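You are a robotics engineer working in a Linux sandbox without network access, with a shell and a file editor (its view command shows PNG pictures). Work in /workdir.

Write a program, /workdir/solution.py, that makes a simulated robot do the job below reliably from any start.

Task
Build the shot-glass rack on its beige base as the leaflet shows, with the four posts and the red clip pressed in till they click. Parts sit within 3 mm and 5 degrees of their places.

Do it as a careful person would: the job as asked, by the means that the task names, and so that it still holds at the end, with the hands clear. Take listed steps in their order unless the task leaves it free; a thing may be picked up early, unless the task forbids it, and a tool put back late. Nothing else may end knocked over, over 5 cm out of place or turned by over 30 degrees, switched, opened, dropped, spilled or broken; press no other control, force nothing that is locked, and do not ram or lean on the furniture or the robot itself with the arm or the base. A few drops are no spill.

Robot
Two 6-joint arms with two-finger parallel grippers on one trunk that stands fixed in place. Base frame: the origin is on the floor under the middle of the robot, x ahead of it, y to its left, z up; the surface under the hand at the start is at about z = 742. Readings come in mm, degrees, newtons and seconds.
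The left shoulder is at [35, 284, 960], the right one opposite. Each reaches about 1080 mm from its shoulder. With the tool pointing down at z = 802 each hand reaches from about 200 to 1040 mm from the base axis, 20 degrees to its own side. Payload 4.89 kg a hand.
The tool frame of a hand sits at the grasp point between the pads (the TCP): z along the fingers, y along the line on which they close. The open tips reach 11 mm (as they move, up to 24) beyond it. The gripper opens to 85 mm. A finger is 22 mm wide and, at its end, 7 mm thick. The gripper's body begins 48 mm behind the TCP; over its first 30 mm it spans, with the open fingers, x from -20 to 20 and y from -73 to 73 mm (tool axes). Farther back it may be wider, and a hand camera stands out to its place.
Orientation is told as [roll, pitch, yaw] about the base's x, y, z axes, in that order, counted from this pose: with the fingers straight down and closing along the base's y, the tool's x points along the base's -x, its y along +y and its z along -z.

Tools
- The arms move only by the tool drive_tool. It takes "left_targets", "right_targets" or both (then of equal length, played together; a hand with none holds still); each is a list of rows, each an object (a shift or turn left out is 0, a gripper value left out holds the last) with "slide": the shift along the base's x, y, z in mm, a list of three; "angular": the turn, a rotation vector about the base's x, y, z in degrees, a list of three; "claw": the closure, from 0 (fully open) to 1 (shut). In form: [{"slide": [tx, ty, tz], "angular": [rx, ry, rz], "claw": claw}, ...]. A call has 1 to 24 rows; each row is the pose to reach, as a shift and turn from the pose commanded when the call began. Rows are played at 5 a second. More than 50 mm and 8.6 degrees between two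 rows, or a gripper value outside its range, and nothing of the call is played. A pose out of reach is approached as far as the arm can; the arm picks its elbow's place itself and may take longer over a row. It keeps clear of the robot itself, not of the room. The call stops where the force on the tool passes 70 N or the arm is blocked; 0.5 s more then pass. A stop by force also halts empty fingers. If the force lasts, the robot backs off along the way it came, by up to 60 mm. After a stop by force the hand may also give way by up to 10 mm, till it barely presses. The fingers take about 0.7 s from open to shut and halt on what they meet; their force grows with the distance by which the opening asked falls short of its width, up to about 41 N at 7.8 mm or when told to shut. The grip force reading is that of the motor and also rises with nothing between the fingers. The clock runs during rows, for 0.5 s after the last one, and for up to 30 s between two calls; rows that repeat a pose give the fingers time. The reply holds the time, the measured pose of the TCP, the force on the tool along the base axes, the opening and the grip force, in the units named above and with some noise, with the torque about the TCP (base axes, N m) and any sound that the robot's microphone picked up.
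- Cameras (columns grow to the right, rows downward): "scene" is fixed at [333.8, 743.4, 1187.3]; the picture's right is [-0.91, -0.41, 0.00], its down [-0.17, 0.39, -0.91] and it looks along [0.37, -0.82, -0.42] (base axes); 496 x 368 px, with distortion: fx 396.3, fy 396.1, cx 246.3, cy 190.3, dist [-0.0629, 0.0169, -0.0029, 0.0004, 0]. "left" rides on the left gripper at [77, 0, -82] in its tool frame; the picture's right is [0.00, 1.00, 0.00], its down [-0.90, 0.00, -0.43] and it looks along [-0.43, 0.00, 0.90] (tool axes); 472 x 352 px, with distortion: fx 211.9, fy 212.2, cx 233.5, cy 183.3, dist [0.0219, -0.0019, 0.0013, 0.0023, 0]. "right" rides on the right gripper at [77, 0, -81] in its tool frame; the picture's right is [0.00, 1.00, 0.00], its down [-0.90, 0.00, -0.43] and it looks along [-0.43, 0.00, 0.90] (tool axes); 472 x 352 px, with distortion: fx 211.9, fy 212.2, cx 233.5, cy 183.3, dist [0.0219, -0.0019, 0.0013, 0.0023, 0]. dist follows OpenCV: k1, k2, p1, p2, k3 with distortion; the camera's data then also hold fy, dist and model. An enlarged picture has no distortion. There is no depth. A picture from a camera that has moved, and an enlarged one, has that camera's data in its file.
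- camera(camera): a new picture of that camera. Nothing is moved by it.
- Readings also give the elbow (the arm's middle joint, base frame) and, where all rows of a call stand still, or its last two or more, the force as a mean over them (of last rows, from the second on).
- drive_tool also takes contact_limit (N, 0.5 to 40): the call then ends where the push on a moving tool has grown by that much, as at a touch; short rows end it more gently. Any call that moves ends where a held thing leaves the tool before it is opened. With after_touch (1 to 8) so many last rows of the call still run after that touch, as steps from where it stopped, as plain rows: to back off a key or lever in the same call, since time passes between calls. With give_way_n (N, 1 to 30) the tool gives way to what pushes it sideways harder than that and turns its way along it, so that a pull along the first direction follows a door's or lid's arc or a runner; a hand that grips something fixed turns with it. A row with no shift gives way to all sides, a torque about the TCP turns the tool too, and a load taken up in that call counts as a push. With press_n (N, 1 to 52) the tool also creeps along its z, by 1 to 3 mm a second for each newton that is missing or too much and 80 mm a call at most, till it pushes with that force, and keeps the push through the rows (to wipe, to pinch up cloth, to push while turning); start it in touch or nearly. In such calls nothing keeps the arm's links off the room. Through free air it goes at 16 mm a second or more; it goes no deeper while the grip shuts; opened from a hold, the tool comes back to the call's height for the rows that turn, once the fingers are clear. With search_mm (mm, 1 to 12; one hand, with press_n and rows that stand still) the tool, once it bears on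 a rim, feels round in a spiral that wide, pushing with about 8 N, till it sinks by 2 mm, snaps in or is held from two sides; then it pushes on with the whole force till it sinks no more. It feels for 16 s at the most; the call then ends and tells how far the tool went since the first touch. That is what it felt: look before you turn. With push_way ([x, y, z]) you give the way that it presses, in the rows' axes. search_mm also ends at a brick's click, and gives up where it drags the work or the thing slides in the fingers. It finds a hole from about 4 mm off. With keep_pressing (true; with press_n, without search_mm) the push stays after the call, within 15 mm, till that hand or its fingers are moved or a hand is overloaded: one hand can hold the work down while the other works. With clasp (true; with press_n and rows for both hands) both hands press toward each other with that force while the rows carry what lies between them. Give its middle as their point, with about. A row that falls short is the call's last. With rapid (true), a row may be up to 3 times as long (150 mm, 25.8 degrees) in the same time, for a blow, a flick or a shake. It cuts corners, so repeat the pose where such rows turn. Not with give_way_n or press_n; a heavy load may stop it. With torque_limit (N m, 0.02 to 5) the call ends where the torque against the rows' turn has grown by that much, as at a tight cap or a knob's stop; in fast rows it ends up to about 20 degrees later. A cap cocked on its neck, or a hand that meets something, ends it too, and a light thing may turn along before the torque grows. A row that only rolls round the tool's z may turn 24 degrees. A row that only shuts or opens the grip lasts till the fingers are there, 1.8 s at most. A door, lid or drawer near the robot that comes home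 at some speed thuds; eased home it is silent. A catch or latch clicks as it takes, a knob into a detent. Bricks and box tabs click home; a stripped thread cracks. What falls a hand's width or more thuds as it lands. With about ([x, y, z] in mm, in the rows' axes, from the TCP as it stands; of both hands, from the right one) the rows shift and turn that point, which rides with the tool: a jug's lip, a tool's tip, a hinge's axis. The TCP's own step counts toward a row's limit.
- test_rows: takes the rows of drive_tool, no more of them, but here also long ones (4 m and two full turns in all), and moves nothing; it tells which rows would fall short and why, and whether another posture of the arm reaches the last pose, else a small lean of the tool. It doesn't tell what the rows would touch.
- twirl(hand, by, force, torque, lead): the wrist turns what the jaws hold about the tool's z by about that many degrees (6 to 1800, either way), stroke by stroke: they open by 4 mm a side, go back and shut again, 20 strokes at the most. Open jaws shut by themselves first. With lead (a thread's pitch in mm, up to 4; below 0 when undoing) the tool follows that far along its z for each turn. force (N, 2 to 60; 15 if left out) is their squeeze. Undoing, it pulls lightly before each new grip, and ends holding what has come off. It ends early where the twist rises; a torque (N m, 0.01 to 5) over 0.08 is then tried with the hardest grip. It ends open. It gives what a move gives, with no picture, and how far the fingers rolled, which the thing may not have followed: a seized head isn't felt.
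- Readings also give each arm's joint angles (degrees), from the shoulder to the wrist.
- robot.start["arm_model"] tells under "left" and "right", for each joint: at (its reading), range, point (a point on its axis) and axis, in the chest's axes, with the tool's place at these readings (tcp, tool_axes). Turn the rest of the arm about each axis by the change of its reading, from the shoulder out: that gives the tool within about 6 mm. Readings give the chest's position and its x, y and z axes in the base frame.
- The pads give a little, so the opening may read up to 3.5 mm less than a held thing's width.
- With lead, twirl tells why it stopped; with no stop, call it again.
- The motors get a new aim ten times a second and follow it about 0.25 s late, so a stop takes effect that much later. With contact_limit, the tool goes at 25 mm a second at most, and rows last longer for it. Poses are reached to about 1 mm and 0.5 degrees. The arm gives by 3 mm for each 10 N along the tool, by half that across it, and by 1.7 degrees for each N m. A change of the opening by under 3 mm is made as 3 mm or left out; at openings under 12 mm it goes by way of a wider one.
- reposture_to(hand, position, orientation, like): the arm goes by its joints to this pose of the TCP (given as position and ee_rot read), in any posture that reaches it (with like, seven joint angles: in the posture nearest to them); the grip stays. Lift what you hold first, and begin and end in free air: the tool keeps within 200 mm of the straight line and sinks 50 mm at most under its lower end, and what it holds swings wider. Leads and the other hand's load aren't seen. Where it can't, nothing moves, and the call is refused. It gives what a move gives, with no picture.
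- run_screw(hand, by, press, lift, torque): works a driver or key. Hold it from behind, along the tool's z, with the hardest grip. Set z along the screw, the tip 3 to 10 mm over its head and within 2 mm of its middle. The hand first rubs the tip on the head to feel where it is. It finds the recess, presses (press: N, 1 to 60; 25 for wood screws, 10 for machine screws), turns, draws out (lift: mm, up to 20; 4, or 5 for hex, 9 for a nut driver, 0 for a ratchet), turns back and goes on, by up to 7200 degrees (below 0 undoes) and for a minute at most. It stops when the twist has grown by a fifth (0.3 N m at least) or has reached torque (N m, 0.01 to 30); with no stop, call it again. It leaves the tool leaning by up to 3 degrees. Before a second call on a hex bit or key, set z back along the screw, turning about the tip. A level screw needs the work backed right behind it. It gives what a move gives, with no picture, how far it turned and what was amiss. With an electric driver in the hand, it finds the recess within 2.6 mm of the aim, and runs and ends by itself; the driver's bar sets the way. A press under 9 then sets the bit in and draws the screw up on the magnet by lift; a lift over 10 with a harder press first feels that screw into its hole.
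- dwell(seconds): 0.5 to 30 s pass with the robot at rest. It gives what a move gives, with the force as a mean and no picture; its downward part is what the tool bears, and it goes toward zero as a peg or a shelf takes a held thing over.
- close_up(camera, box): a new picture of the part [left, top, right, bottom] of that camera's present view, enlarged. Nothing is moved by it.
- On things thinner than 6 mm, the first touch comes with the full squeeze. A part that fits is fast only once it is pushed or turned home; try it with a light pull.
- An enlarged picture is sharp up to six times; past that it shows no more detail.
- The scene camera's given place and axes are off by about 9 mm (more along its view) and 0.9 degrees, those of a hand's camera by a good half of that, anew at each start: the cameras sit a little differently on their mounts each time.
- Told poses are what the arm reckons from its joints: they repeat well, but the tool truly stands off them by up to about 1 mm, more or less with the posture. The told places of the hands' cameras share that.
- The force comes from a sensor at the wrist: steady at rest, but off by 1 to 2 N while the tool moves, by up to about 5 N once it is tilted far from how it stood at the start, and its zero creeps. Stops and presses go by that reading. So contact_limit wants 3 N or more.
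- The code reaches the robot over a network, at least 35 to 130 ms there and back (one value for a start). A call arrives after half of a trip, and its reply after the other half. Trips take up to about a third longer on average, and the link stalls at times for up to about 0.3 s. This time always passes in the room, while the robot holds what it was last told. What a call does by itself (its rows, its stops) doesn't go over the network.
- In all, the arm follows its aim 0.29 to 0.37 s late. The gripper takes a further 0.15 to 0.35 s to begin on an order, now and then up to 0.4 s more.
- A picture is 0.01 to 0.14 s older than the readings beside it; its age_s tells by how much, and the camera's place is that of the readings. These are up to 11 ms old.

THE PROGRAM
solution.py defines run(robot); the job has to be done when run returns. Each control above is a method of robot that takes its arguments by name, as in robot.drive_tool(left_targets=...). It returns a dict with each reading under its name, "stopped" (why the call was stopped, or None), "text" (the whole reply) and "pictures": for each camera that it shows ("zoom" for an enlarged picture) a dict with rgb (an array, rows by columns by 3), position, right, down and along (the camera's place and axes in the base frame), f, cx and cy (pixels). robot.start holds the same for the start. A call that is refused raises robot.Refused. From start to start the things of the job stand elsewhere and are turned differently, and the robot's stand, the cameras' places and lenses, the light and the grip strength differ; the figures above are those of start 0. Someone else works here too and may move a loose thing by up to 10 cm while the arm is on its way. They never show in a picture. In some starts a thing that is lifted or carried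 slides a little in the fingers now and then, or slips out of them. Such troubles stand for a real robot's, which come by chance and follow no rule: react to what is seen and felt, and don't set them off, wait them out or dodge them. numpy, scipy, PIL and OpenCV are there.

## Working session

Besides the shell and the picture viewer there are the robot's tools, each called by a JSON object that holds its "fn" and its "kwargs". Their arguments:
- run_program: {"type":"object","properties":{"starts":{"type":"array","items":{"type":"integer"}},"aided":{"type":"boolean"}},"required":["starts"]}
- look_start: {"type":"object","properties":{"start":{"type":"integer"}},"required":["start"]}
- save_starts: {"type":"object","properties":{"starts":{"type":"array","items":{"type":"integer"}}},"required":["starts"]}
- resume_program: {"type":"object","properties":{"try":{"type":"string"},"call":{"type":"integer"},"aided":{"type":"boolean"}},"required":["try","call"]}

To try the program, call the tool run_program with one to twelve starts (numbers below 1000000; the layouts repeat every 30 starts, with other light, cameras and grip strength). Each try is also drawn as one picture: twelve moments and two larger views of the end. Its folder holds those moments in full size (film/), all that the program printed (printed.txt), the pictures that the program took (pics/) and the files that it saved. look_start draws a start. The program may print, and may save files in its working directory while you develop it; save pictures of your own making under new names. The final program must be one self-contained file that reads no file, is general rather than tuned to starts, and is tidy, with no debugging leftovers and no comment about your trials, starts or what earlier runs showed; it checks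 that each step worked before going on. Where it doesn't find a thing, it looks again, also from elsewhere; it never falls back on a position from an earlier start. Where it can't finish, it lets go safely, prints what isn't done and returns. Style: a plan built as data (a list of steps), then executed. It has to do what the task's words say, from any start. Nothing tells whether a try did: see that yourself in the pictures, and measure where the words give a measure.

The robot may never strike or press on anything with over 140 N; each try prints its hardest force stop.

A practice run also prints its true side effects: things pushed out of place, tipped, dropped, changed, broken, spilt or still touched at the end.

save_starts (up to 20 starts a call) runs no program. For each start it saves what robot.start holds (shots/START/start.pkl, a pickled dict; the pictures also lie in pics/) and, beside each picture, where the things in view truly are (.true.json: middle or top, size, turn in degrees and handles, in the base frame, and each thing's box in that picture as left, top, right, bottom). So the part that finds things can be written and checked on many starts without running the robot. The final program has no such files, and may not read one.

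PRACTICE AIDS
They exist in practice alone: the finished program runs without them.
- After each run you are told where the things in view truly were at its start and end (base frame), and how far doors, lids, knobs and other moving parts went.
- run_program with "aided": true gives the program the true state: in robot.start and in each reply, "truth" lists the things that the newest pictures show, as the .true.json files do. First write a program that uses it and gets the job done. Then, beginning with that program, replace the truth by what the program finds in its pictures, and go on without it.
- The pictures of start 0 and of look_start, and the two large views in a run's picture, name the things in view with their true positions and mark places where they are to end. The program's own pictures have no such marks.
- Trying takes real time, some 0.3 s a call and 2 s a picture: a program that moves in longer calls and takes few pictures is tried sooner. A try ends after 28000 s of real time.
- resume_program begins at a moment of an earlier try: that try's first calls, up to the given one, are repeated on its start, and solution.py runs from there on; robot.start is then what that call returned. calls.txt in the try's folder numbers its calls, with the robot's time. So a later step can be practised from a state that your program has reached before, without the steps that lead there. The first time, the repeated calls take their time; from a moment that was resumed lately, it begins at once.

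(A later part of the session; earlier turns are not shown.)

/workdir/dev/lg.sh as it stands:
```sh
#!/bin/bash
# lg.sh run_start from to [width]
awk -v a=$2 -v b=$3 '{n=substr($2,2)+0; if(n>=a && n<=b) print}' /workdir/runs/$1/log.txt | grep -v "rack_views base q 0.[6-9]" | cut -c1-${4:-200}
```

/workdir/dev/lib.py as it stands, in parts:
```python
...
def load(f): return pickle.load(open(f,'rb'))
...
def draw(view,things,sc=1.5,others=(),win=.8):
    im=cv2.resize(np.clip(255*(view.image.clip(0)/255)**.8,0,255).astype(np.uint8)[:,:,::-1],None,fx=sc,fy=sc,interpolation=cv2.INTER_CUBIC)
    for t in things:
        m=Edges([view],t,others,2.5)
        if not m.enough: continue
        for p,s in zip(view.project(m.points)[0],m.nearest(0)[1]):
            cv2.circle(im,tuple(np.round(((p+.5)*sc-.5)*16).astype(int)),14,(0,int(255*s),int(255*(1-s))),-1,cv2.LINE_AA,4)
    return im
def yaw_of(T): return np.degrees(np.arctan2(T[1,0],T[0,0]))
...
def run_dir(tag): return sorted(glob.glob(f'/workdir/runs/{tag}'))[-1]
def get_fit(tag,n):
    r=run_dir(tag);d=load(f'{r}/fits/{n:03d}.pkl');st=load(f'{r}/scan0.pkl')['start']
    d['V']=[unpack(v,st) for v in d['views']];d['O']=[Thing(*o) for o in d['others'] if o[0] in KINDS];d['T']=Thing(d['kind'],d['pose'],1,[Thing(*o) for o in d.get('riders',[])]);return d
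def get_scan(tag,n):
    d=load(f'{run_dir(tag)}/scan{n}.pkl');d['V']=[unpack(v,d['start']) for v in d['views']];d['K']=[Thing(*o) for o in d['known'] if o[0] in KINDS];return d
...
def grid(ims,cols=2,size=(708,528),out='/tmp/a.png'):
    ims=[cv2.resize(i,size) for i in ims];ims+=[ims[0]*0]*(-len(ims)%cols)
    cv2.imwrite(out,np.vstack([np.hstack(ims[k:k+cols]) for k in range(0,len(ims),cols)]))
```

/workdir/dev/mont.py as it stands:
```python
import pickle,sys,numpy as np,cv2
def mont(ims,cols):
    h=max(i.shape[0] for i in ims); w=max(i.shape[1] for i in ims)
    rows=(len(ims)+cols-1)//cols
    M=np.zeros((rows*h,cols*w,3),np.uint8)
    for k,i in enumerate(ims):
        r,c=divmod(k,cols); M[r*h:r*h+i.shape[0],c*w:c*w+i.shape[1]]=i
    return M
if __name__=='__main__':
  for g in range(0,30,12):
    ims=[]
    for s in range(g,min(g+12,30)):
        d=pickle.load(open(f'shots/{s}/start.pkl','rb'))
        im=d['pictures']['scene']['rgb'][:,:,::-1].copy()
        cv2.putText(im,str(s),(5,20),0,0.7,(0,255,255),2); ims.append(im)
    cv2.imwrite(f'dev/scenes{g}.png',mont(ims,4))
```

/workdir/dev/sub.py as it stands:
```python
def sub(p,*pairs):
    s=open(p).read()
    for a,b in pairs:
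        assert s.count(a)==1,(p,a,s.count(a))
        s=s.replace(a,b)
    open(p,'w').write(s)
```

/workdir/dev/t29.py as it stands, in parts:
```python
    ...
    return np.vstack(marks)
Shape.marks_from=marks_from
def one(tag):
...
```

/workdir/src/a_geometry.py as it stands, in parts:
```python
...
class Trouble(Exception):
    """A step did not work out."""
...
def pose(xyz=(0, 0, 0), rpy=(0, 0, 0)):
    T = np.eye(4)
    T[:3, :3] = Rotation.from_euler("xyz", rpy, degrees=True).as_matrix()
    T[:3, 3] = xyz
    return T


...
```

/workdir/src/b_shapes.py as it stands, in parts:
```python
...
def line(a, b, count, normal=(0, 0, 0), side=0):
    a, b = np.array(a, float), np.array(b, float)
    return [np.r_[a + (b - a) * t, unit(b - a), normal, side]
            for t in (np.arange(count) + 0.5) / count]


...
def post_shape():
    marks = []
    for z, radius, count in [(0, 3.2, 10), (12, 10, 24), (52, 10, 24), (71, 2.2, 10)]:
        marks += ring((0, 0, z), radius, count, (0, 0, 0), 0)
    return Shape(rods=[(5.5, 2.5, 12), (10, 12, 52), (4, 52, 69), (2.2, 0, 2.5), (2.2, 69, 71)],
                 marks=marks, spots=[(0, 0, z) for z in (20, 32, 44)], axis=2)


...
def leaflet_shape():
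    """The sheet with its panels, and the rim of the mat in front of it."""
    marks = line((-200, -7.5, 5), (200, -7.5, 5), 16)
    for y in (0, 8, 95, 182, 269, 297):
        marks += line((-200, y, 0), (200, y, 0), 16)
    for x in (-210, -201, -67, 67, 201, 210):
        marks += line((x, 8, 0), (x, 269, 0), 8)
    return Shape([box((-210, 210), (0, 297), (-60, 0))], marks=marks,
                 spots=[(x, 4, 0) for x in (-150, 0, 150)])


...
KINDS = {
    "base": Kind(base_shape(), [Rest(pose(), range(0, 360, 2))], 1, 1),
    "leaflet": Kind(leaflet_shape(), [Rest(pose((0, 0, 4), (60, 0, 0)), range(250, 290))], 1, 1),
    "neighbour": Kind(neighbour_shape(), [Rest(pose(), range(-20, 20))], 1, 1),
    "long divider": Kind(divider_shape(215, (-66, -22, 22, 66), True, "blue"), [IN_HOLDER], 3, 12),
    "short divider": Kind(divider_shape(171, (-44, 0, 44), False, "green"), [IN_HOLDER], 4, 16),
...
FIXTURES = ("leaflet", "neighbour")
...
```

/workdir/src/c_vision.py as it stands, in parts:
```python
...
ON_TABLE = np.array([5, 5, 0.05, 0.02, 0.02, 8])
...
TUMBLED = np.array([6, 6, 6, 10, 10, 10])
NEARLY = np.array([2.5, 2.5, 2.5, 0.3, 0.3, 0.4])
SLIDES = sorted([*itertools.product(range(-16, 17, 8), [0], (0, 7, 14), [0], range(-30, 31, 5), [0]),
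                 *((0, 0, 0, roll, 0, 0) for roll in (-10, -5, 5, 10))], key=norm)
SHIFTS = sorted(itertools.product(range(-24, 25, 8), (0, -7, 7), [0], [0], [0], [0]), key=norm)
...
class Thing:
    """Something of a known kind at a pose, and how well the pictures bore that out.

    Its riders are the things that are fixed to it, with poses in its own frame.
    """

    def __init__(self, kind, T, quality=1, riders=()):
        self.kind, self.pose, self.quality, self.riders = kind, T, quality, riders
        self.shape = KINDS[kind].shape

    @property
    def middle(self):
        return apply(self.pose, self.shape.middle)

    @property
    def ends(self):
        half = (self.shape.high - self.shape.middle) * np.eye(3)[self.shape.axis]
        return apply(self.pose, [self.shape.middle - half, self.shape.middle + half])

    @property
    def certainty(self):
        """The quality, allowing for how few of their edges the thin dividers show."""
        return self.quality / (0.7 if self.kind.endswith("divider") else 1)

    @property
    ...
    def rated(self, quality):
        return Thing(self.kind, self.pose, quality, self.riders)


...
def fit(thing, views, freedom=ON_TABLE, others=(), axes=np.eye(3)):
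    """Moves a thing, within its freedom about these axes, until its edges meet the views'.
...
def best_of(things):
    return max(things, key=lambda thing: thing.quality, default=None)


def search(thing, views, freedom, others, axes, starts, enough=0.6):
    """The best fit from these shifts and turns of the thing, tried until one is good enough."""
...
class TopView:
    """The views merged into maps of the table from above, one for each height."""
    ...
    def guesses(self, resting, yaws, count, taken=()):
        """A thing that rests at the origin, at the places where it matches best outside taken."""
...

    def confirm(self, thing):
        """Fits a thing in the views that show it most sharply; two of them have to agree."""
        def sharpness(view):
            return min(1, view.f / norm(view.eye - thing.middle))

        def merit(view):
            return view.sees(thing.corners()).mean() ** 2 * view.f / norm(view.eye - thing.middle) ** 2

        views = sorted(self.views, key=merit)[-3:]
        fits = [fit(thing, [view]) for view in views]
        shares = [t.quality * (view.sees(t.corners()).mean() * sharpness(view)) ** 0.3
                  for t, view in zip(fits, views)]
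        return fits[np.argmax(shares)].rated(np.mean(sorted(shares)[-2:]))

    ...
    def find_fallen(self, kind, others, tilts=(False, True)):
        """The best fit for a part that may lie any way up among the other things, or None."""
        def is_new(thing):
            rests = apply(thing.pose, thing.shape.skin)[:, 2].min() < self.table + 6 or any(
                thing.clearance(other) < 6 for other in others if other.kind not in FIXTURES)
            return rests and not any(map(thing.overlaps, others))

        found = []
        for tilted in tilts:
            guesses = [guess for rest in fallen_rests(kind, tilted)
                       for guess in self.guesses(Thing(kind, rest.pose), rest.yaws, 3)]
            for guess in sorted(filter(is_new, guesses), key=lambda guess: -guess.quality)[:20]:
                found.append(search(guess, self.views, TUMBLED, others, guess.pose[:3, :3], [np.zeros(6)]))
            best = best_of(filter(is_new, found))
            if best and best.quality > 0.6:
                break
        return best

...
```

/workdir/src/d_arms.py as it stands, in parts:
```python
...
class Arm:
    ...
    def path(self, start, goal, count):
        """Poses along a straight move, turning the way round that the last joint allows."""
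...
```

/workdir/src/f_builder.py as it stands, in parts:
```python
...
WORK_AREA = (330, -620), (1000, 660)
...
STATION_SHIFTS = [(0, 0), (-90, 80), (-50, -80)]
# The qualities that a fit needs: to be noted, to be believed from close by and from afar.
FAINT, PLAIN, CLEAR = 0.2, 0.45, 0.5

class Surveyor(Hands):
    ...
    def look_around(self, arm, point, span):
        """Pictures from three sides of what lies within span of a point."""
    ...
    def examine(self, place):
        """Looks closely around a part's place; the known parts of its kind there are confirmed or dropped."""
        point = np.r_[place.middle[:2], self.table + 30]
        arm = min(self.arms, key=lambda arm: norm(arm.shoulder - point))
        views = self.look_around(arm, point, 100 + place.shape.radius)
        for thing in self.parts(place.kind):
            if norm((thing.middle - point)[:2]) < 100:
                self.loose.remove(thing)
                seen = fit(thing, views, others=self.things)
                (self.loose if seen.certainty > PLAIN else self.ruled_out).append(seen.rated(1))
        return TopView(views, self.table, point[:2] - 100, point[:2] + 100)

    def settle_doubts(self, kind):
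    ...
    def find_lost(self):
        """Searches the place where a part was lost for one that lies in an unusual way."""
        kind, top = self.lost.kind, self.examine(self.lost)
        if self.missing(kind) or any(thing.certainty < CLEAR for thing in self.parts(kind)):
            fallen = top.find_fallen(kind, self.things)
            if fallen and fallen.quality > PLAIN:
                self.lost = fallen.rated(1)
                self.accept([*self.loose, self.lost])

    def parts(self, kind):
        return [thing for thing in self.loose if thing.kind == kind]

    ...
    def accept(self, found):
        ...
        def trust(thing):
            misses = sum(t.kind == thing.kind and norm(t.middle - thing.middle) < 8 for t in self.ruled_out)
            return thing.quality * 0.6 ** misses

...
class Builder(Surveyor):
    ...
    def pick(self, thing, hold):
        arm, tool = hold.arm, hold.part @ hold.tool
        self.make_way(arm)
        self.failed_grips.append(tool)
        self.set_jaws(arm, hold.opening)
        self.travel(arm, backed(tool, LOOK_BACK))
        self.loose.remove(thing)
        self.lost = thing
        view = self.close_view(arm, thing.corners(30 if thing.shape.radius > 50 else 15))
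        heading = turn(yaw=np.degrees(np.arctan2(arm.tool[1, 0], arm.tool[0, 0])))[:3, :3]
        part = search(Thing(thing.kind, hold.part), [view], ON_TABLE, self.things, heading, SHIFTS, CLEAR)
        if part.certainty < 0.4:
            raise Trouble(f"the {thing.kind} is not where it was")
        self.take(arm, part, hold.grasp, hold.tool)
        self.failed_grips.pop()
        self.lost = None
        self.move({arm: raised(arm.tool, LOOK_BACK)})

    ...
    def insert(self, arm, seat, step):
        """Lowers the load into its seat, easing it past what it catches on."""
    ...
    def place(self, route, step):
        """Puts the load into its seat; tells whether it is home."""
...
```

View /tmp/b.png

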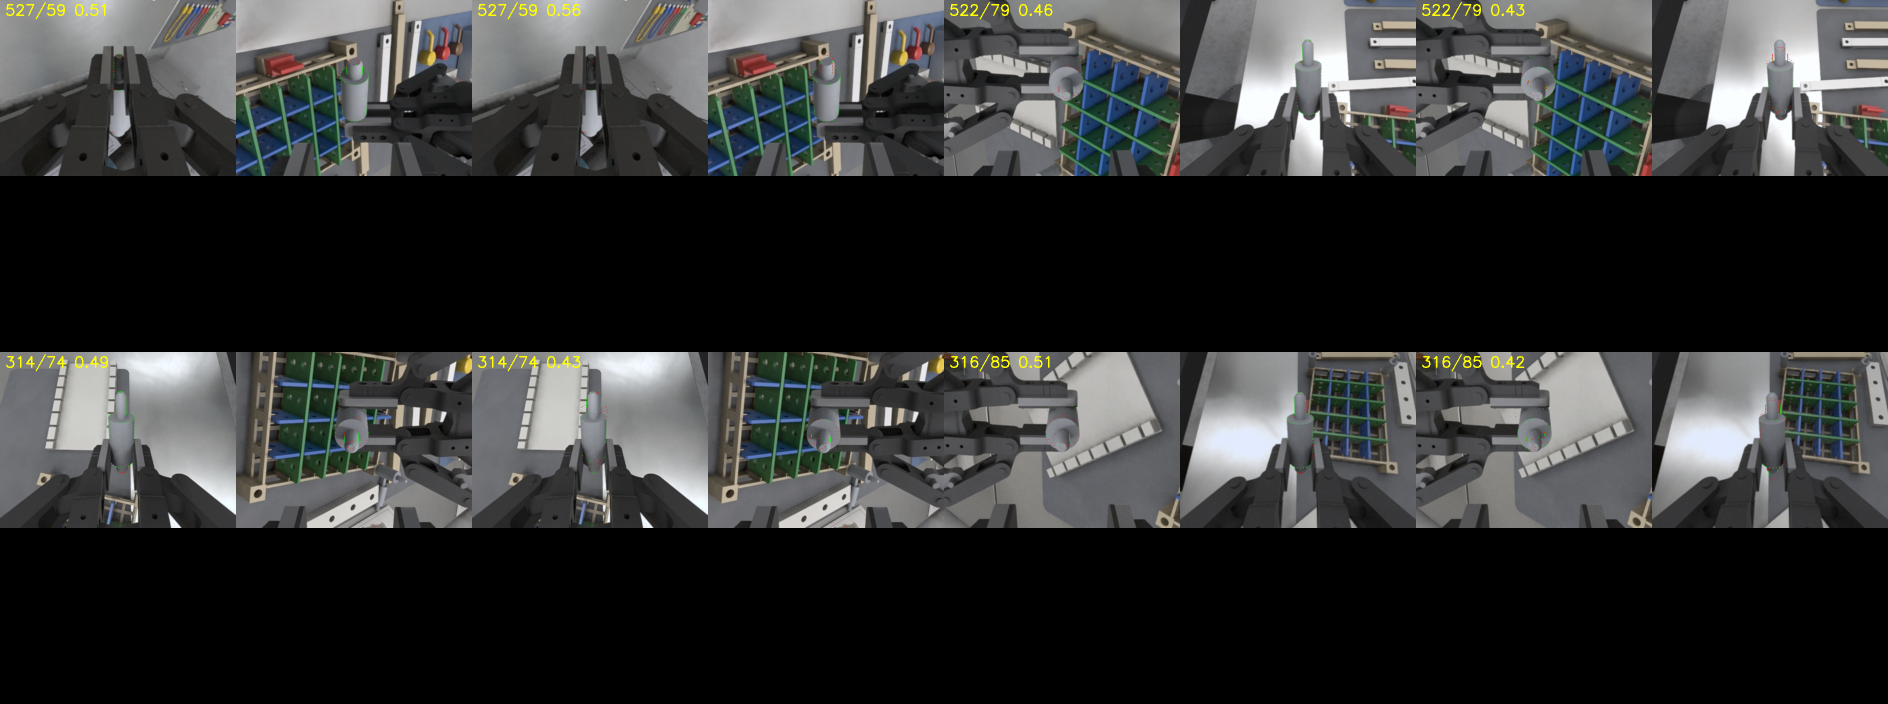

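View /tmp/a.png

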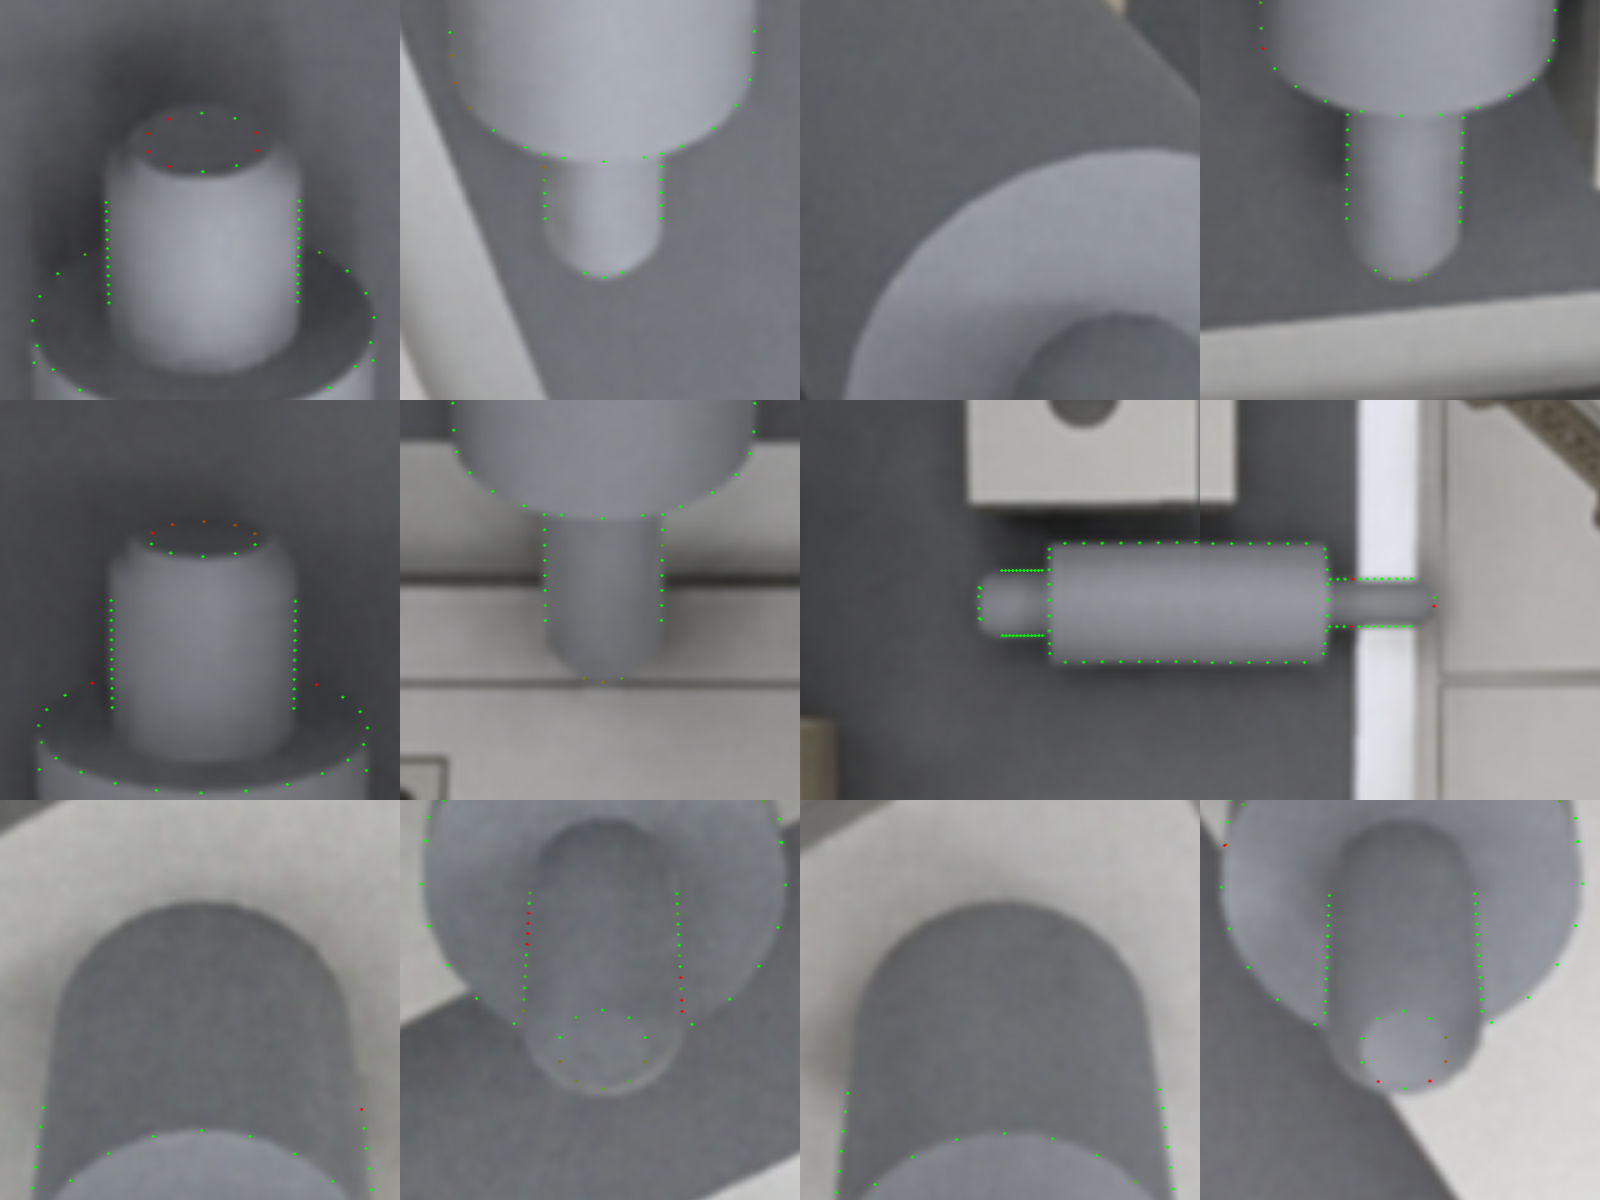

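```bash
cd /workdir && python3 - <<'EOF'
import sys; sys.path.insert(0,'dev')
from sub import sub
sub('src/b_shapes.py',("[(0, 3.2, 10), (12, 10, 24), (52, 10, 24), (71, 2.2, 10)]","[(0, 4, 12), (12, 10, 24), (52, 10, 24), (71, 2.3, 10)]"),
("rods=[(5.5, 2.5, 12), (10, 12, 52), (4, 52, 69), (2.2, 0, 2.5), (2.2, 69, 71)]","rods=[(4, 0, 1.8), (5.5, 1.8, 12), (10, 12, 52), (4, 52, 69), (2.3, 69, 71)]"))
sub('dev/t29.py',("Shape.marks_from=marks_from",""))
EOF
python3 dev/t29.py 0
```

```text
('examine', False) 7 median margin 0.27 q pct [0.2  0.42 0.61] 524/68 0.10~0.35 521/66 0.42~0.43 521/67 0.42~0.42 524/67 0.61~0.35 525/65 0.88~0.57 525/64 0.92~0.58 525/63 0.92~0.49
('examine', True) 3 median margin -0.07 q pct [0.24 0.28 0.34] 524/66 0.22~0.31 524/69 0.34~0.42 524/65 0.50~0.31
('measure_load', False) 62 median margin 0.26 q pct [0.51 0.65 0.75] 527/59 0.51~0.55 314/85 0.59~0.58 415/71 0.51~0.50 522/79 0.45~0.44 34/74 0.37~0.34 314/74 0.48~0.42 316/85 0.51~0.44 418/62 0.65~0.57
('measure_load', True) 96 median margin 0.39 q pct [0.55 0.69 0.74] 413/85 0.44~0.41 34/77 0.50~0.46 524/97 0.51~0.45 524/94 0.54~0.41 410/87 0.51~0.37 38/78 0.61~0.41 413/78 0.66~0.46 524/91 0.57~0.36
('pick', False) 84 median margin 0.26 q pct [0.28 0.79 0.85] 415/96 0.17~0.25 34/72 0.02~0.08 42/77 0.27~0.32 312/84 0.46~0.48 521/82 0.05~0.05 410/81 0.29~0.23 415/93 0.45~0.38 317/86 0.73~0.66
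('pick', True) 36 median margin 0.17 q pct [0.31 0.71 0.79] 415/61 0.28~0.35 415/95 0.30~0.32 42/78 0.36~0.32 410/82 0.48~0.42 415/92 0.31~0.23 526/69 0.72~0.62 522/63 0.79~0.69 34/65 0.62~0.52
('seated_part', True) 90 median margin 0.30 q pct [0.71 0.76 0.79] 417/65 0.70~0.62 316/74 0.75~0.64 317/69 0.74~0.62 314/72 0.78~0.63 524/86 0.67~0.52 410/90 0.69~0.53 520/73 0.78~0.62 319/81 0.77~0.61
```

```bash
cd /workdir && cp -r src backup/src_015 && python3 - <<'EOF'
import sys; sys.path.insert(0,'dev')
from sub import sub
sub('src/c_vision.py',
("""    @property
    def pieces(self):""","""    @property
    def lookalikes(self):
        \"\"\"The other poses that are easily taken for this one: a post's, with its pins swapped.\"\"\"
        return [Thing(self.kind, self.pose @ pose((0, 0, 64), (180, 0, 0)))] * (self.kind == "post")

    @property
    def pieces(self):"""),
("""    def confirm(self, thing):""","""    def confirm(self, thing, others=(), freedom=ON_TABLE):"""),
("""        fits = [fit(thing, [view]) for view in views]
        shares""","""        fits = [fit(thing, [view], freedom, others) for view in views]
        shares"""),
("""                found.append(search(guess, self.views, TUMBLED, others, guess.pose[:3, :3], [np.zeros(6)]))
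            best = best_of(filter(is_new, found))
            if best and best.quality > 0.6:""","""                seen = search(guess, self.views, TUMBLED, others, guess.pose[:3, :3], [np.zeros(6)])
                found += [self.confirm(thing, others, BARELY) for thing in [seen, *seen.lookalikes]]
            best = best_of(filter(is_new, found))
            if best and best.quality > 0.7:"""),
("""NEARLY = np.array([2.5, 2.5, 2.5, 0.3, 0.3, 0.4])
""","""NEARLY = np.array([2.5, 2.5, 2.5, 0.3, 0.3, 0.4])
BARELY = np.array([1.5, 1.5, 0.05, 0.2, 0.2, 0.3])
"""))
sub('src/f_builder.py',
("""# The qualities that a fit needs: to be noted, to be believed from close by and from afar.
FAINT, PLAIN, CLEAR = 0.2, 0.45, 0.5""","""# The qualities that a fit needs to be noted, and to be believed.
FAINT, CLEAR = 0.2, 0.5"""),
("""        views = self.look_around(arm, point, 100 + place.shape.radius)
        for thing in self.parts(place.kind):
            if norm((thing.middle - point)[:2]) < 100:
                self.loose.remove(thing)
                seen = fit(thing, views, others=self.things)
                (self.loose if seen.certainty > PLAIN else self.ruled_out).append(seen.rated(1))
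        return TopView(views, self.table, point[:2] - 100, point[:2] + 100)""",
"""        views = self.look_around(arm, point, 100 + place.shape.radius)
        top = TopView(views, self.table, point[:2] - 100, point[:2] + 100)
        for thing in self.parts(place.kind):
            if norm((thing.middle - point)[:2]) < 100:
                self.loose.remove(thing)
                seen = best_of(top.confirm(t, self.things) for t in [thing, *thing.lookalikes])
                (self.loose if seen.certainty > CLEAR else self.ruled_out).append(seen.rated(1))
        return top"""),
("if fallen and fallen.quality > PLAIN:","if fallen and fallen.quality > CLEAR:"),
("norm(t.middle - thing.middle) < 8 for t in self.ruled_out","norm(t.middle - thing.middle) < 5 for t in self.ruled_out"),
("""        if part.certainty < 0.4:
            raise Trouble(f"the {thing.kind} is not where it was")""",
"""        rivals = [fit(rival, [view], others=self.things) for rival in part.lookalikes]
        if part.certainty < 0.4 or best_of([part, *rivals]) is not part:
            raise Trouble(f"the {thing.kind} does not lie as it did")"""))
EOF
cat > dev/t26.py <<'EOF'
# recorded examines with the per-view rule
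from lib import *
for r in sorted(glob.glob('/workdir/runs/015_start*')):
    tag=r.split('/')[-1]
    for f in sorted(glob.glob(r+'/fits/*.pkl')):
        n=int(f[-7:-4]);d=load(f)
        if d['who']!='examine': continue
        d=get_fit(tag,n);T=d['T'];top=TopView(d['V'],741,(0,0),(10,10))
        print(tag[9:],n,T.kind,T.middle.round(),' '.join('%.2f'%top.confirm(t,d['O']).quality for t in [T,*T.lookalikes]))
EOF
python3 dev/t26.py; ls runs/01[45]*/lost*.pkl; cat dev/t22.py
```

```text
21 2 long divider [ 611. -106.  771.] 0.81
21 3 long divider [ 641. -167.  771.] 0.80
21 57 clip [929. -77. 751.] 0.85
21 66 post [980. -47. 751.] 0.60 0.58
21 67 post [998. -56. 751.] 0.61 0.67
23 53 short divider [ 607. -257.  771.] 0.83
24 22 short divider [ 668. -208.  771.] 0.79
24 23 short divider [ 678. -275.  771.] 0.81
24 42 short divider [ 681. -275.  771.] 0.75
24 43 short divider [ 674. -208.  771.] 0.83
24 65 post [783. 192. 783.] 0.82 0.74
24 66 post [782. 142. 783.] 0.91 0.76
24 67 post [831. 113. 751.] 0.82 0.53
24 68 post [809. 300. 751.] 0.93 0.59
24 69 post [782. 192. 783.] 0.93 0.80
24 104 post [519. 272. 751.] 0.28 0.27
24 163 post [678.  35. 806.] 0.37 0.42
24 189 long rail [590. 318. 749.] 0.74
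25 63 post [762.  16. 751.] 0.92 0.55
25 64 post [762.  12. 751.] 0.92 0.60
25 65 post [762. -12. 751.] 0.92 0.59
25 98 long rail [551. 274. 749.] 0.75
26 28 short divider [ 641. -254.  771.] 0.79
26 29 short divider [ 617. -190.  771.] 0.74
27 106 short rail [619. 287. 749.] 0.93
27 107 short rail [608. 381. 749.] 0.93
runs/014_start10/lost0.pkl
runs/014_start10/lost1.pkl
runs/014_start11/lost0.pkl
runs/014_start11/lost1.pkl
runs/014_start11/lost10.pkl
runs/014_start11/lost2.pkl
runs/014_start11/lost3.pkl
runs/014_start11/lost4.pkl
runs/014_start11/lost5.pkl
runs/014_start11/lost6.pkl
runs/014_start11/lost7.pkl
runs/014_start11/lost8.pkl
runs/014_start11/lost9.pkl
runs/014_start15/lost0.pkl
runs/014_start15/lost1.pkl
runs/014_start15/lost2.pkl
runs/014_start15/lost3.pkl
runs/014_start15/lost4.pkl
runs/014_start15/lost5.pkl
runs/014_start15/lost6.pkl
runs/014_start15/lost7.pkl
runs/014_start17/lost0.pkl
runs/014_start18/lost0.pkl
runs/014_start2/lost0.pkl
runs/014_start2/lost1.pkl
runs/014_start2/lost2.pkl
runs/014_start2/lost3.pkl
runs/015_start21/lost0.pkl
runs/015_start21/lost1.pkl
runs/015_start21/lost2.pkl
runs/015_start23/lost0.pkl
runs/015_start24/lost0.pkl
runs/015_start24/lost1.pkl
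runs/015_start24/lost2.pkl
runs/015_start24/lost3.pkl
runs/015_start24/lost4.pkl
runs/015_start24/lost5.pkl
runs/015_start24/lost6.pkl
runs/015_start25/lost0.pkl
runs/015_start25/lost1.pkl
runs/015_start25/lost2.pkl
runs/015_start25/lost3.pkl
runs/015_start27/lost0.pkl
from lib import *
ims=[]
for a in sys.argv[1:]:
    tag,n,x,y=a.split(':');d=get_scan(tag,int(n));t=min(d['truth'],key=lambda t:norm(np.array(t['centre'][:2])-(float(x),float(y))))
    table=load(f'{run_dir(tag)}/scan0.pkl')['known'][0][1][2,3]
    T=pose((*t['centre'][:2],table),(0,0,t['yaw']))@pose((0,35.5,10),(90,0,0));P=Thing('post',T)
    top=TopView(d['V'],table,P.middle[:2]-60,P.middle[:2]+60)
    g=top.guesses(Thing('post',KINDS['post'].rests[0].pose),range(0,360,6),4)
    print(a,t['centre'],t['yaw'],P.middle,[(x.middle[:2].round(),round(yaw_of(x.pose)),round(float(x.quality),2)) for x in g],'confirm',top.confirm(P).quality)
    merit=lambda view:view.sees(P.corners()).mean()**2*view.f/norm(view.eye-P.middle)**2
    for v in sorted(d['V'],key=merit)[::-1][:4]:
        f=fit(P,[v]);print('   ',round(v.f),round(norm(v.eye-P.middle)),'%.2f'%f.quality,f.middle-P.middle)
        sc=4;im=draw(v,[f],sc);c=(v.project([P.middle])[0][0]*sc).astype(int);r=int(70*v.f/norm(v.eye-P.middle)*sc)
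        im=cv2.copyMakeBorder(im,r,r,r,r,0);ims.append(im[c[1]:c[1]+2*r,c[0]:c[0]+2*r])
grid(ims,4,(380,380))
```

```bash
cd /workdir && cat > dev/t31.py <<'EOF'
# per-view fits of one recorded fit
from lib import *
ims=[]
for a in sys.argv[1:]:
    tag,n=a.split(':');d=get_fit(tag,int(n));T=d['T']
    for v in d['V']:
        r=fit(T,[v],others=d['O']);im=draw(v,[r],2,d['O']);cv2.putText(im,'%s %.2f'%(a,r.quality),(10,30),0,1,(0,255,255),2);ims.append(im)
grid(ims,3,(600,448))
EOF
python3 dev/t31.py 015_start21:66 015_start21:67; dev/lg.sh 015_start21 296 335 260
```

```text
  532 #297 place  clip
  545 #301     L {'contact_limit': 12}  gap 6.10 F [0.2, 0.4, 0.4] z 836.50 
  548 #304   fit062 measure_load clip q 0.73 [ 0.7  0.2  0.3  0.1  0.1 -0.1]
  552 #306     L {'contact_limit': 6}  gap 6.10 F [0.3, 0.3, 1.5] z 810.90 stopped in row 6 (left hand): touch
  552 #306 left [-0.   0.4 -1.7 -0.1  0.1 -0.2]
  555 #310   fit065 seated_part clip q 0.73 [ 0.3  0.1 -1.6 -0.  -0.2 -0.2]
  555 #310 seated 0.73 1.67 [-0.3  0.1  1.6  0.  -0.2  0.2]
  556 #311     L {} 1.00 gap 0.00 F [0.1, 0.3, -0.4] z 861.10 
  559 #313     L {'contact_limit': 5}  gap 0.00 F [-0.1, 0.2, 0.8] z 824.50 stopped in row 5 (left hand): touch
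  562 #314     L {'press_n': 30}  gap 0.00 F [-5.0, 3.4, 29.6] z 823.10 heard: snap
  562 #314 clicked True [-1.2 -0.2  1.1 -0.1  0.2  0. ]
  565 #316 examine post
  584 #325   fit066 examine post q 0.48 [ 6.2 -2.8  0.  -0.  -0.   2.1]
  584 #325   fit067 examine post q 0.31 [-4.6  1.2 -0.   0.   0.   1.5]
  584 #325   route post [986.1 -49.5 751.3] 1 19.4 right20 w8 open20 >> right0
  584 #325 pick post 
  596 #328     L {'contact_limit': 12}  gap 31.90 F [0.4, -0.1, 0.9] z 869.90 
  596 #329   fit068 pick post q 0.84 [ 0.6 -0.6  0.  -0.  -0.   0. ]
  600 #331     L {'contact_limit': 5}  gap 31.90 F [0.1, 0.1, 0.8] z 802.70 
  602 #332     L {} 1.00 gap 19.70 F [0.0, -0.1, 0.8] z 802.70 
  603 #333 place  post
```

View /tmp/a.png

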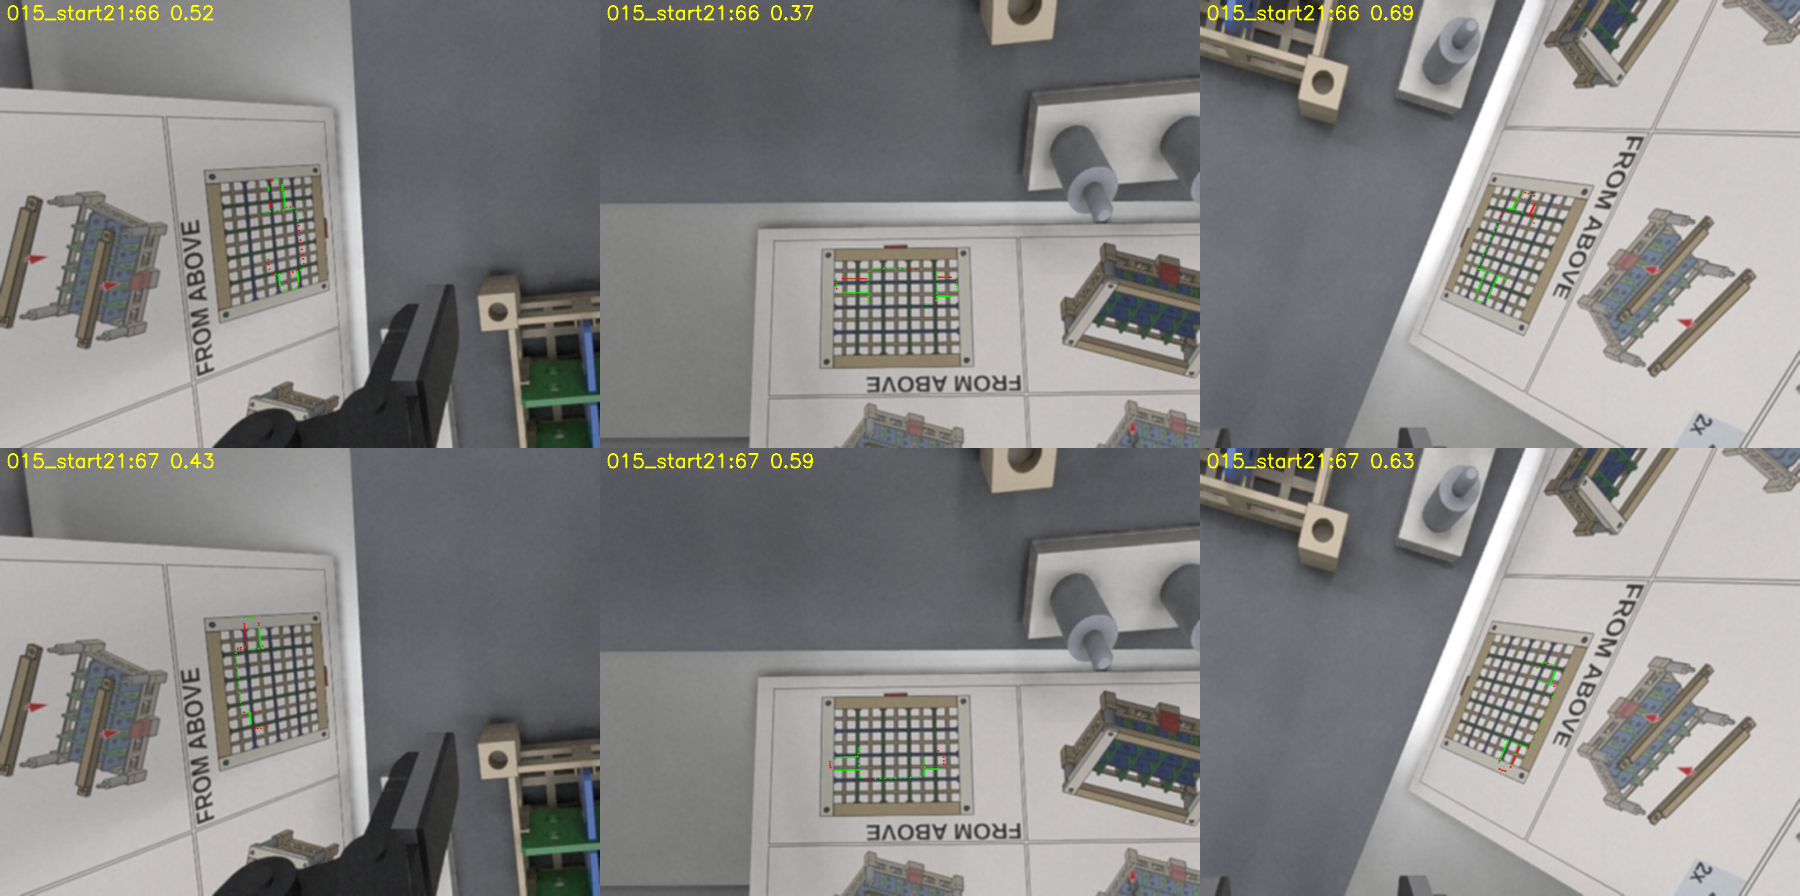

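```bash
cd /workdir && grep "base \[" runs/015_start21/log.txt | cut -c1-420; python3 - <<'EOF'
import sys; sys.path.insert(0,'dev')
from lib import *
d=get_fit('015_start21',66)
L=[o for o in d['O'] if o.kind=='leaflet']
print([(o.kind,o.pose[:3,3],yaw_of(o.pose)) for o in L])
s=get_scan('015_start21',0)
print([t for t in s['truth'] if 'eaf' in t['name'] or 'post' in t['name']])
ims=[draw(v,L,1.5) for v in d['V']]
grid(ims,3,(600,448))
EOF
```

```text
   51 #39 base [736.7 105.5 741.3] 1 ccli 83 (874 -101); dhol 23 (850 113); ldiv 68 (613 -106); ldiv 66 (641 -168); ldiv 56 (684 -260); lrai 73 (734 273); lrai 65 (681 376); nnei 100 (865 624); ppos 78 (900 33); ppos 70 (896 83); ppos 59 (896 349); ppos 55 (907 241); phol 74 (894 108); sdiv 60 (697 -292); sdiv 58 (670 -229); sdiv 56 (627 -137); sdiv 52 (655 -198); srai 76 (748 324); srai 73 (729 436);
  147 #79 base [736.8 105.7 741.3] 0.81 ccli 54 (874 -101); dhol 23 (655 -198); ldiv 74 (684 -260); ldiv 100 (612 -106); ldiv 100 (642 -168); lrai 66 (681 376); lrai 65 (735 273); nnei 100 (865 624); ppos 57 (900 32); ppos 56 (896 82); ppos 51 (995 -53); ppos 48 (973 -57); phol 63 (893 107); sdiv 66 (668 -230); sdiv 66 (697 -291); sdiv 65 (654 -199); sdiv 51 (627 -137); srai 85 (750 324); srai 82 (729 436);
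  488 #277 base [737.5 106.6 741.3] 0.77 ccli 100 (929 -76); dhol 81 (655 -197); llea 100 (446 -285); lrai 64 (681 376); lrai 63 (735 274); nnei 100 (865 624); ppos 61 (900 33); ppos 59 (896 83); ppos 48 (980 -47); ppos 43 (998 -56); phol 68 (893 107); srai 88 (749 324); srai 76 (729 436);
  757 #420 base [737.6 106.5 741.4] 0.71 dhol 77 (655 -197); llea 100 (446 -285); lrai 73 (735 273); lrai 66 (681 377); nnei 100 (865 624); ppos 75 (912 237); ppos 60 (896 350); phol 81 (894 108); srai 76 (748 324); srai 72 (729 437);
[('leaflet', array([ 345.82, -286.07,  745.26]), np.float64(-89.40076965409794))]
[{'name': 'corner post', 'centre': [895.0, 349.0, 751.0], 'size': [20.0, 20.0, 71.0], 'yaw': -88.0, 'tilt': 90, 'foot_top_z': [741.0, 761.0]}, {'name': 'corner post', 'centre': [912.0, 236.0, 751.0], 'size': [20.0, 20.0, 71.0], 'yaw': 135.0, 'tilt': 90, 'foot_top_z': [741.0, 761.0]}, {'name': 'corner post', 'centre': [896.0, 83.0, 783.0], 'size': [20.0, 20.0, 71.0], 'yaw': -86.0, 'tilt': 0, 'foot_top_z': [747.0, 818.0]}, {'name': 'corner post', 'centre': [899.0, 33.0, 783.0], 'size': [20.0, 20.0, 71.0], 'yaw': -86.0, 'tilt': 0, 'foot_top_z': [747.0, 818.0]}]
```

```bash
cd /workdir && cat dev/t25.py; cat > dev/t32.py <<'EOF'
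from lib import *
from multiprocessing import Pool
def one(f):
    tag=f.split('/')[-2];n=int(f.split('scan')[-1][:-4]);d=get_scan(tag,n)
    table=load(f'{run_dir(tag)}/scan0.pkl')['known'][0][1][2,3];top=TopView(d['V'],table,*WORK_AREA);out=''
    for kind in FIXTURES:
        r=KINDS[kind].rests[0];g=top.guesses(Thing(kind,r.pose),r.yaws,6,[d['K'][0]])
        g=g[:1]+[x for x in g if norm(x.middle-g[0].middle)>30][:1]
        out+=' | '+' '.join('%.2f(%.0f %.0f %.0f)'%(x.quality,*x.pose[:2,3],yaw_of(x.pose)) for x in g)
    return '%s:%d base %s'%(tag[2:3]+tag[9:],n,d['K'][0].pose[:2,3].round())+out
if __name__=='__main__':
    with Pool(2,maxtasksperchild=3) as p:
        for r in p.imap(one,sorted(glob.glob('/workdir/runs/01[345]*/scan0.pkl'))+['/workdir/runs/015_start21/scan%d.pkl'%k for k in (1,2,3)]): print(r,flush=True)
EOF
python3 dev/t32.py
```

```text
from lib import *
from multiprocessing import Pool
def one(a):
    tag,n=a.split(':');d=get_scan(tag,int(n));top=TopView(d['V'],741,*WORK_AREA);out=a
    for kind in FIXTURES:
        rest=KINDS[kind].rests[0]
        G=top.guesses(Thing(kind,rest.pose),rest.yaws,5,[d['K'][0]])
        out+='\n    '+' '.join('%s%.0f'%(g.pose[:2,3].round().astype(int),100*g.quality) for g in G[:3])+str(top.confirm(G[0]).pose[:2,3].round())
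    return out
with Pool(2) as p:
    for r in p.imap(one,sys.argv[1:]): print(r,flush=True)
312:0 base [553.  99.] | 0.56(794 -18 -89) 0.41(452 238 -90) | 0.91(674 558 0) 0.73(674 596 1)
314:0 base [554. 143.] | 0.57(796 110 -90) 0.39(800 -24 -92) | 0.90(674 606 0) 0.73(674 652 0)
316:0 base [574. 129.] | 0.58(790 120 -90) 0.39(456 236 -90) | 0.94(676 606 0) 0.74(674 654 1)
317:0 base [570. 153.] | 0.63(792 118 -90) 0.42(792 -18 -89) | 0.94(676 604 0) 0.74(674 652 1)
319:0 base [527. -24.] | 0.55(794 -68 -90) 0.37(792 -204 -91) | 0.93(674 404 0) 0.64(676 440 0)
33:0 base [569.   2.] | 0.57(792 -32 -90) 0.44(456 88 -90) | 0.94(678 454 0) 0.71(678 494 0)
34:0 base [592. 104.] | 0.51(892 70 -90) 0.35(894 -70 -89) | 0.93(776 556 0) 0.74(778 602 0)
38:0 base [575.  78.] | 0.57(792 70 -90) 0.44(452 22 -90) | 0.89(676 554 0) 0.73(674 602 0)
410:0 base [644.  50.] | 0.53(842 24 -91) 0.37(840 -114 -91) | 0.94(722 506 1) 0.73(724 544 2)
411:0 base [602.  87.] | 0.55(844 20 -91) 0.35(842 -118 -91) | 0.84(724 506 1) 0.69(728 546 0)
413:0 base [641.  47.] | 0.51(840 78 -90) 0.37(840 -60 -90) | 0.86(722 506 0) 0.70(726 546 0)
415:0 base [575.  35.] | 0.54(842 16 -90) 0.35(840 -120 -90) | 0.86(724 504 0) 0.71(728 544 0)
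417:0 base [570. 153.] | 0.62(792 118 -90) 0.42(792 -18 -89) | 0.95(674 604 0) 0.75(674 652 1)
418:0 base [601. -66.] | 0.57(842 -82 -90) 0.40(842 -216 -91) | 0.92(726 404 0) 0.67(728 440 0)
419:0 base [527. -25.] | 0.55(794 -68 -91) 0.37(794 -204 -90) | 0.92(678 404 0) 0.64(676 436 1)
42:0 base [553. 105.] | 0.52(804 134 -90) 0.39(452 -2 -91) | 0.95(676 606 0) 0.74(674 654 1)
520:0 base [633.  54.] | 0.45(896 36 -91) 0.37(536 28 -104) | 0.93(776 504 0) 0.70(776 548 0)
521:0 base [737. 106.] | 0.39(600 156 -90) 0.39(946 82 -89) | 0.90(826 556 0) 0.71(826 602 0)
522:0 base [636. -85.] | 0.45(896 -78 -89) 0.38(540 -170 -84) | 0.94(774 406 0) 0.67(778 440 0)
523:0 base [512. -11.] | 0.53(846 -22 -90) 0.34(844 110 -88) | 0.94(728 454 0) 0.66(726 492 1)
524:0 base [589. 158.] | 0.50(844 90 -89) 0.37(846 -50 -90) | 0.94(724 604 0) 0.73(726 650 0)
525:0 base [593. 100.] | 0.56(794 70 -90) 0.41(454 144 -90) | 0.95(678 554 0) 0.76(676 602 0)
526:0 base [672.  45.] | 0.47(896 14 -90) 0.38(558 -20 -93) | 0.94(776 504 0) 0.70(778 548 0)
527:0 base [623.  58.] | 0.56(844 20 -90) 0.40(510 116 -89) | 0.90(724 504 2) 0.71(726 544 1)
521:1 base [737. 106.] | 0.41(604 182 -90) 0.38(610 58 -88) | 0.90(828 554 0) 0.65(828 594 0)
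521:2 base [737. 107.] | 0.44(348 -290 -90) 0.41(348 180 -90) | 0.82(828 556 0) 0.61(824 600 4)
521:3 base [738. 107.] | 0.38(946 84 -90) 0.36(600 134 -90) | 0.91(826 556 0) 0.71(826 602 0)
```

```bash
cd /workdir && python3 - <<'EOF'
import sys; sys.path.insert(0,'dev')
from sub import sub
sub('src/b_shapes.py',
('''    """The sheet with its panels, and the rim of the mat in front of it."""''','''    """The sheet with its lower panels, and the rim of the mat in front of it."""'''),
("for y in (0, 8, 95, 182, 269, 297):","for y in (0, 8, 95):"),
("marks += line((x, 8, 0), (x, 269, 0), 8)","marks += line((x, 8, 0), (x, 130, 0), 8)"))
EOF
python3 dev/t32.py | cut -c1-75
```

```text
312:0 base [553.  99.] | 0.71(792 -18 -89) 0.49(790 118 -89) | 0.91(674 558
314:0 base [554. 143.] | 0.72(796 108 -89) 0.46(796 -26 -90) | 0.90(674 606
316:0 base [574. 129.] | 0.76(790 120 -90) 0.50(792 -18 -89) | 0.94(676 606
317:0 base [570. 153.] | 0.77(792 118 -90) 0.51(792 -18 -89) | 0.94(676 604
319:0 base [527. -24.] | 0.72(794 -68 -91) 0.51(792 -202 -91) | 0.93(674 40
33:0 base [569.   2.] | 0.73(792 -34 -89) 0.51(792 -168 -89) | 0.94(678 454
34:0 base [592. 104.] | 0.74(892 70 -90) 0.45(892 102 -90) | 0.93(776 556 0
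38:0 base [575.  78.] | 0.74(792 70 -90) 0.48(792 102 -90) | 0.89(676 554 0
410:0 base [644.  50.] | 0.71(842 20 -90) 0.46(840 -116 -89) | 0.94(722 506
411:0 base [602.  87.] | 0.71(844 22 -90) 0.48(502 200 -90) | 0.84(724 506 
413:0 base [641.  47.] | 0.69(840 80 -90) 0.45(840 -56 -90) | 0.86(722 506 
415:0 base [575.  35.] | 0.71(840 16 -89) 0.44(842 -120 -89) | 0.86(724 504
417:0 base [570. 153.] | 0.78(792 120 -90) 0.52(792 -18 -89) | 0.95(674 604
418:0 base [601. -66.] | 0.77(844 -82 -90) 0.54(844 -216 -90) | 0.92(726 40
419:0 base [527. -25.] | 0.72(792 -68 -91) 0.51(792 -202 -91) | 0.92(678 40
42:0 base [553. 105.] | 0.69(804 134 -90) 0.44(800 268 -88) | 0.95(676 606 
520:0 base [633.  54.] | 0.72(896 32 -90) 0.44(896 168 -90) | 0.93(776 504 
521:0 base [737. 106.] | 0.69(946 86 -89) 0.47(944 -50 -91) | 0.90(826 556 
522:0 base [636. -85.] | 0.66(896 -76 -90) 0.47(896 64 -91) | 0.94(774 406 
523:0 base [512. -11.] | 0.73(844 -22 -90) 0.48(844 116 -90) | 0.94(728 454
524:0 base [589. 158.] | 0.72(842 90 -90) 0.45(844 -48 -89) | 0.94(724 604 
525:0 base [593. 100.] | 0.74(794 70 -90) 0.48(454 128 -90) | 0.95(678 554 
526:0 base [672.  45.] | 0.70(896 16 -90) 0.45(892 146 -90) | 0.94(776 504 
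527:0 base [623.  58.] | 0.74(844 20 -90) 0.49(512 96 -91) | 0.90(724 504 2
521:1 base [737. 106.] | 0.60(946 86 -89) 0.44(346 -258 -90) | 0.90(828 554
521:2 base [737. 107.] | 0.47(946 84 -86) 0.45(944 222 -90) | 0.82(828 556 
521:3 base [738. 107.] | 0.67(952 86 -88) 0.46(948 222 -88) | 0.91(826 556 
```

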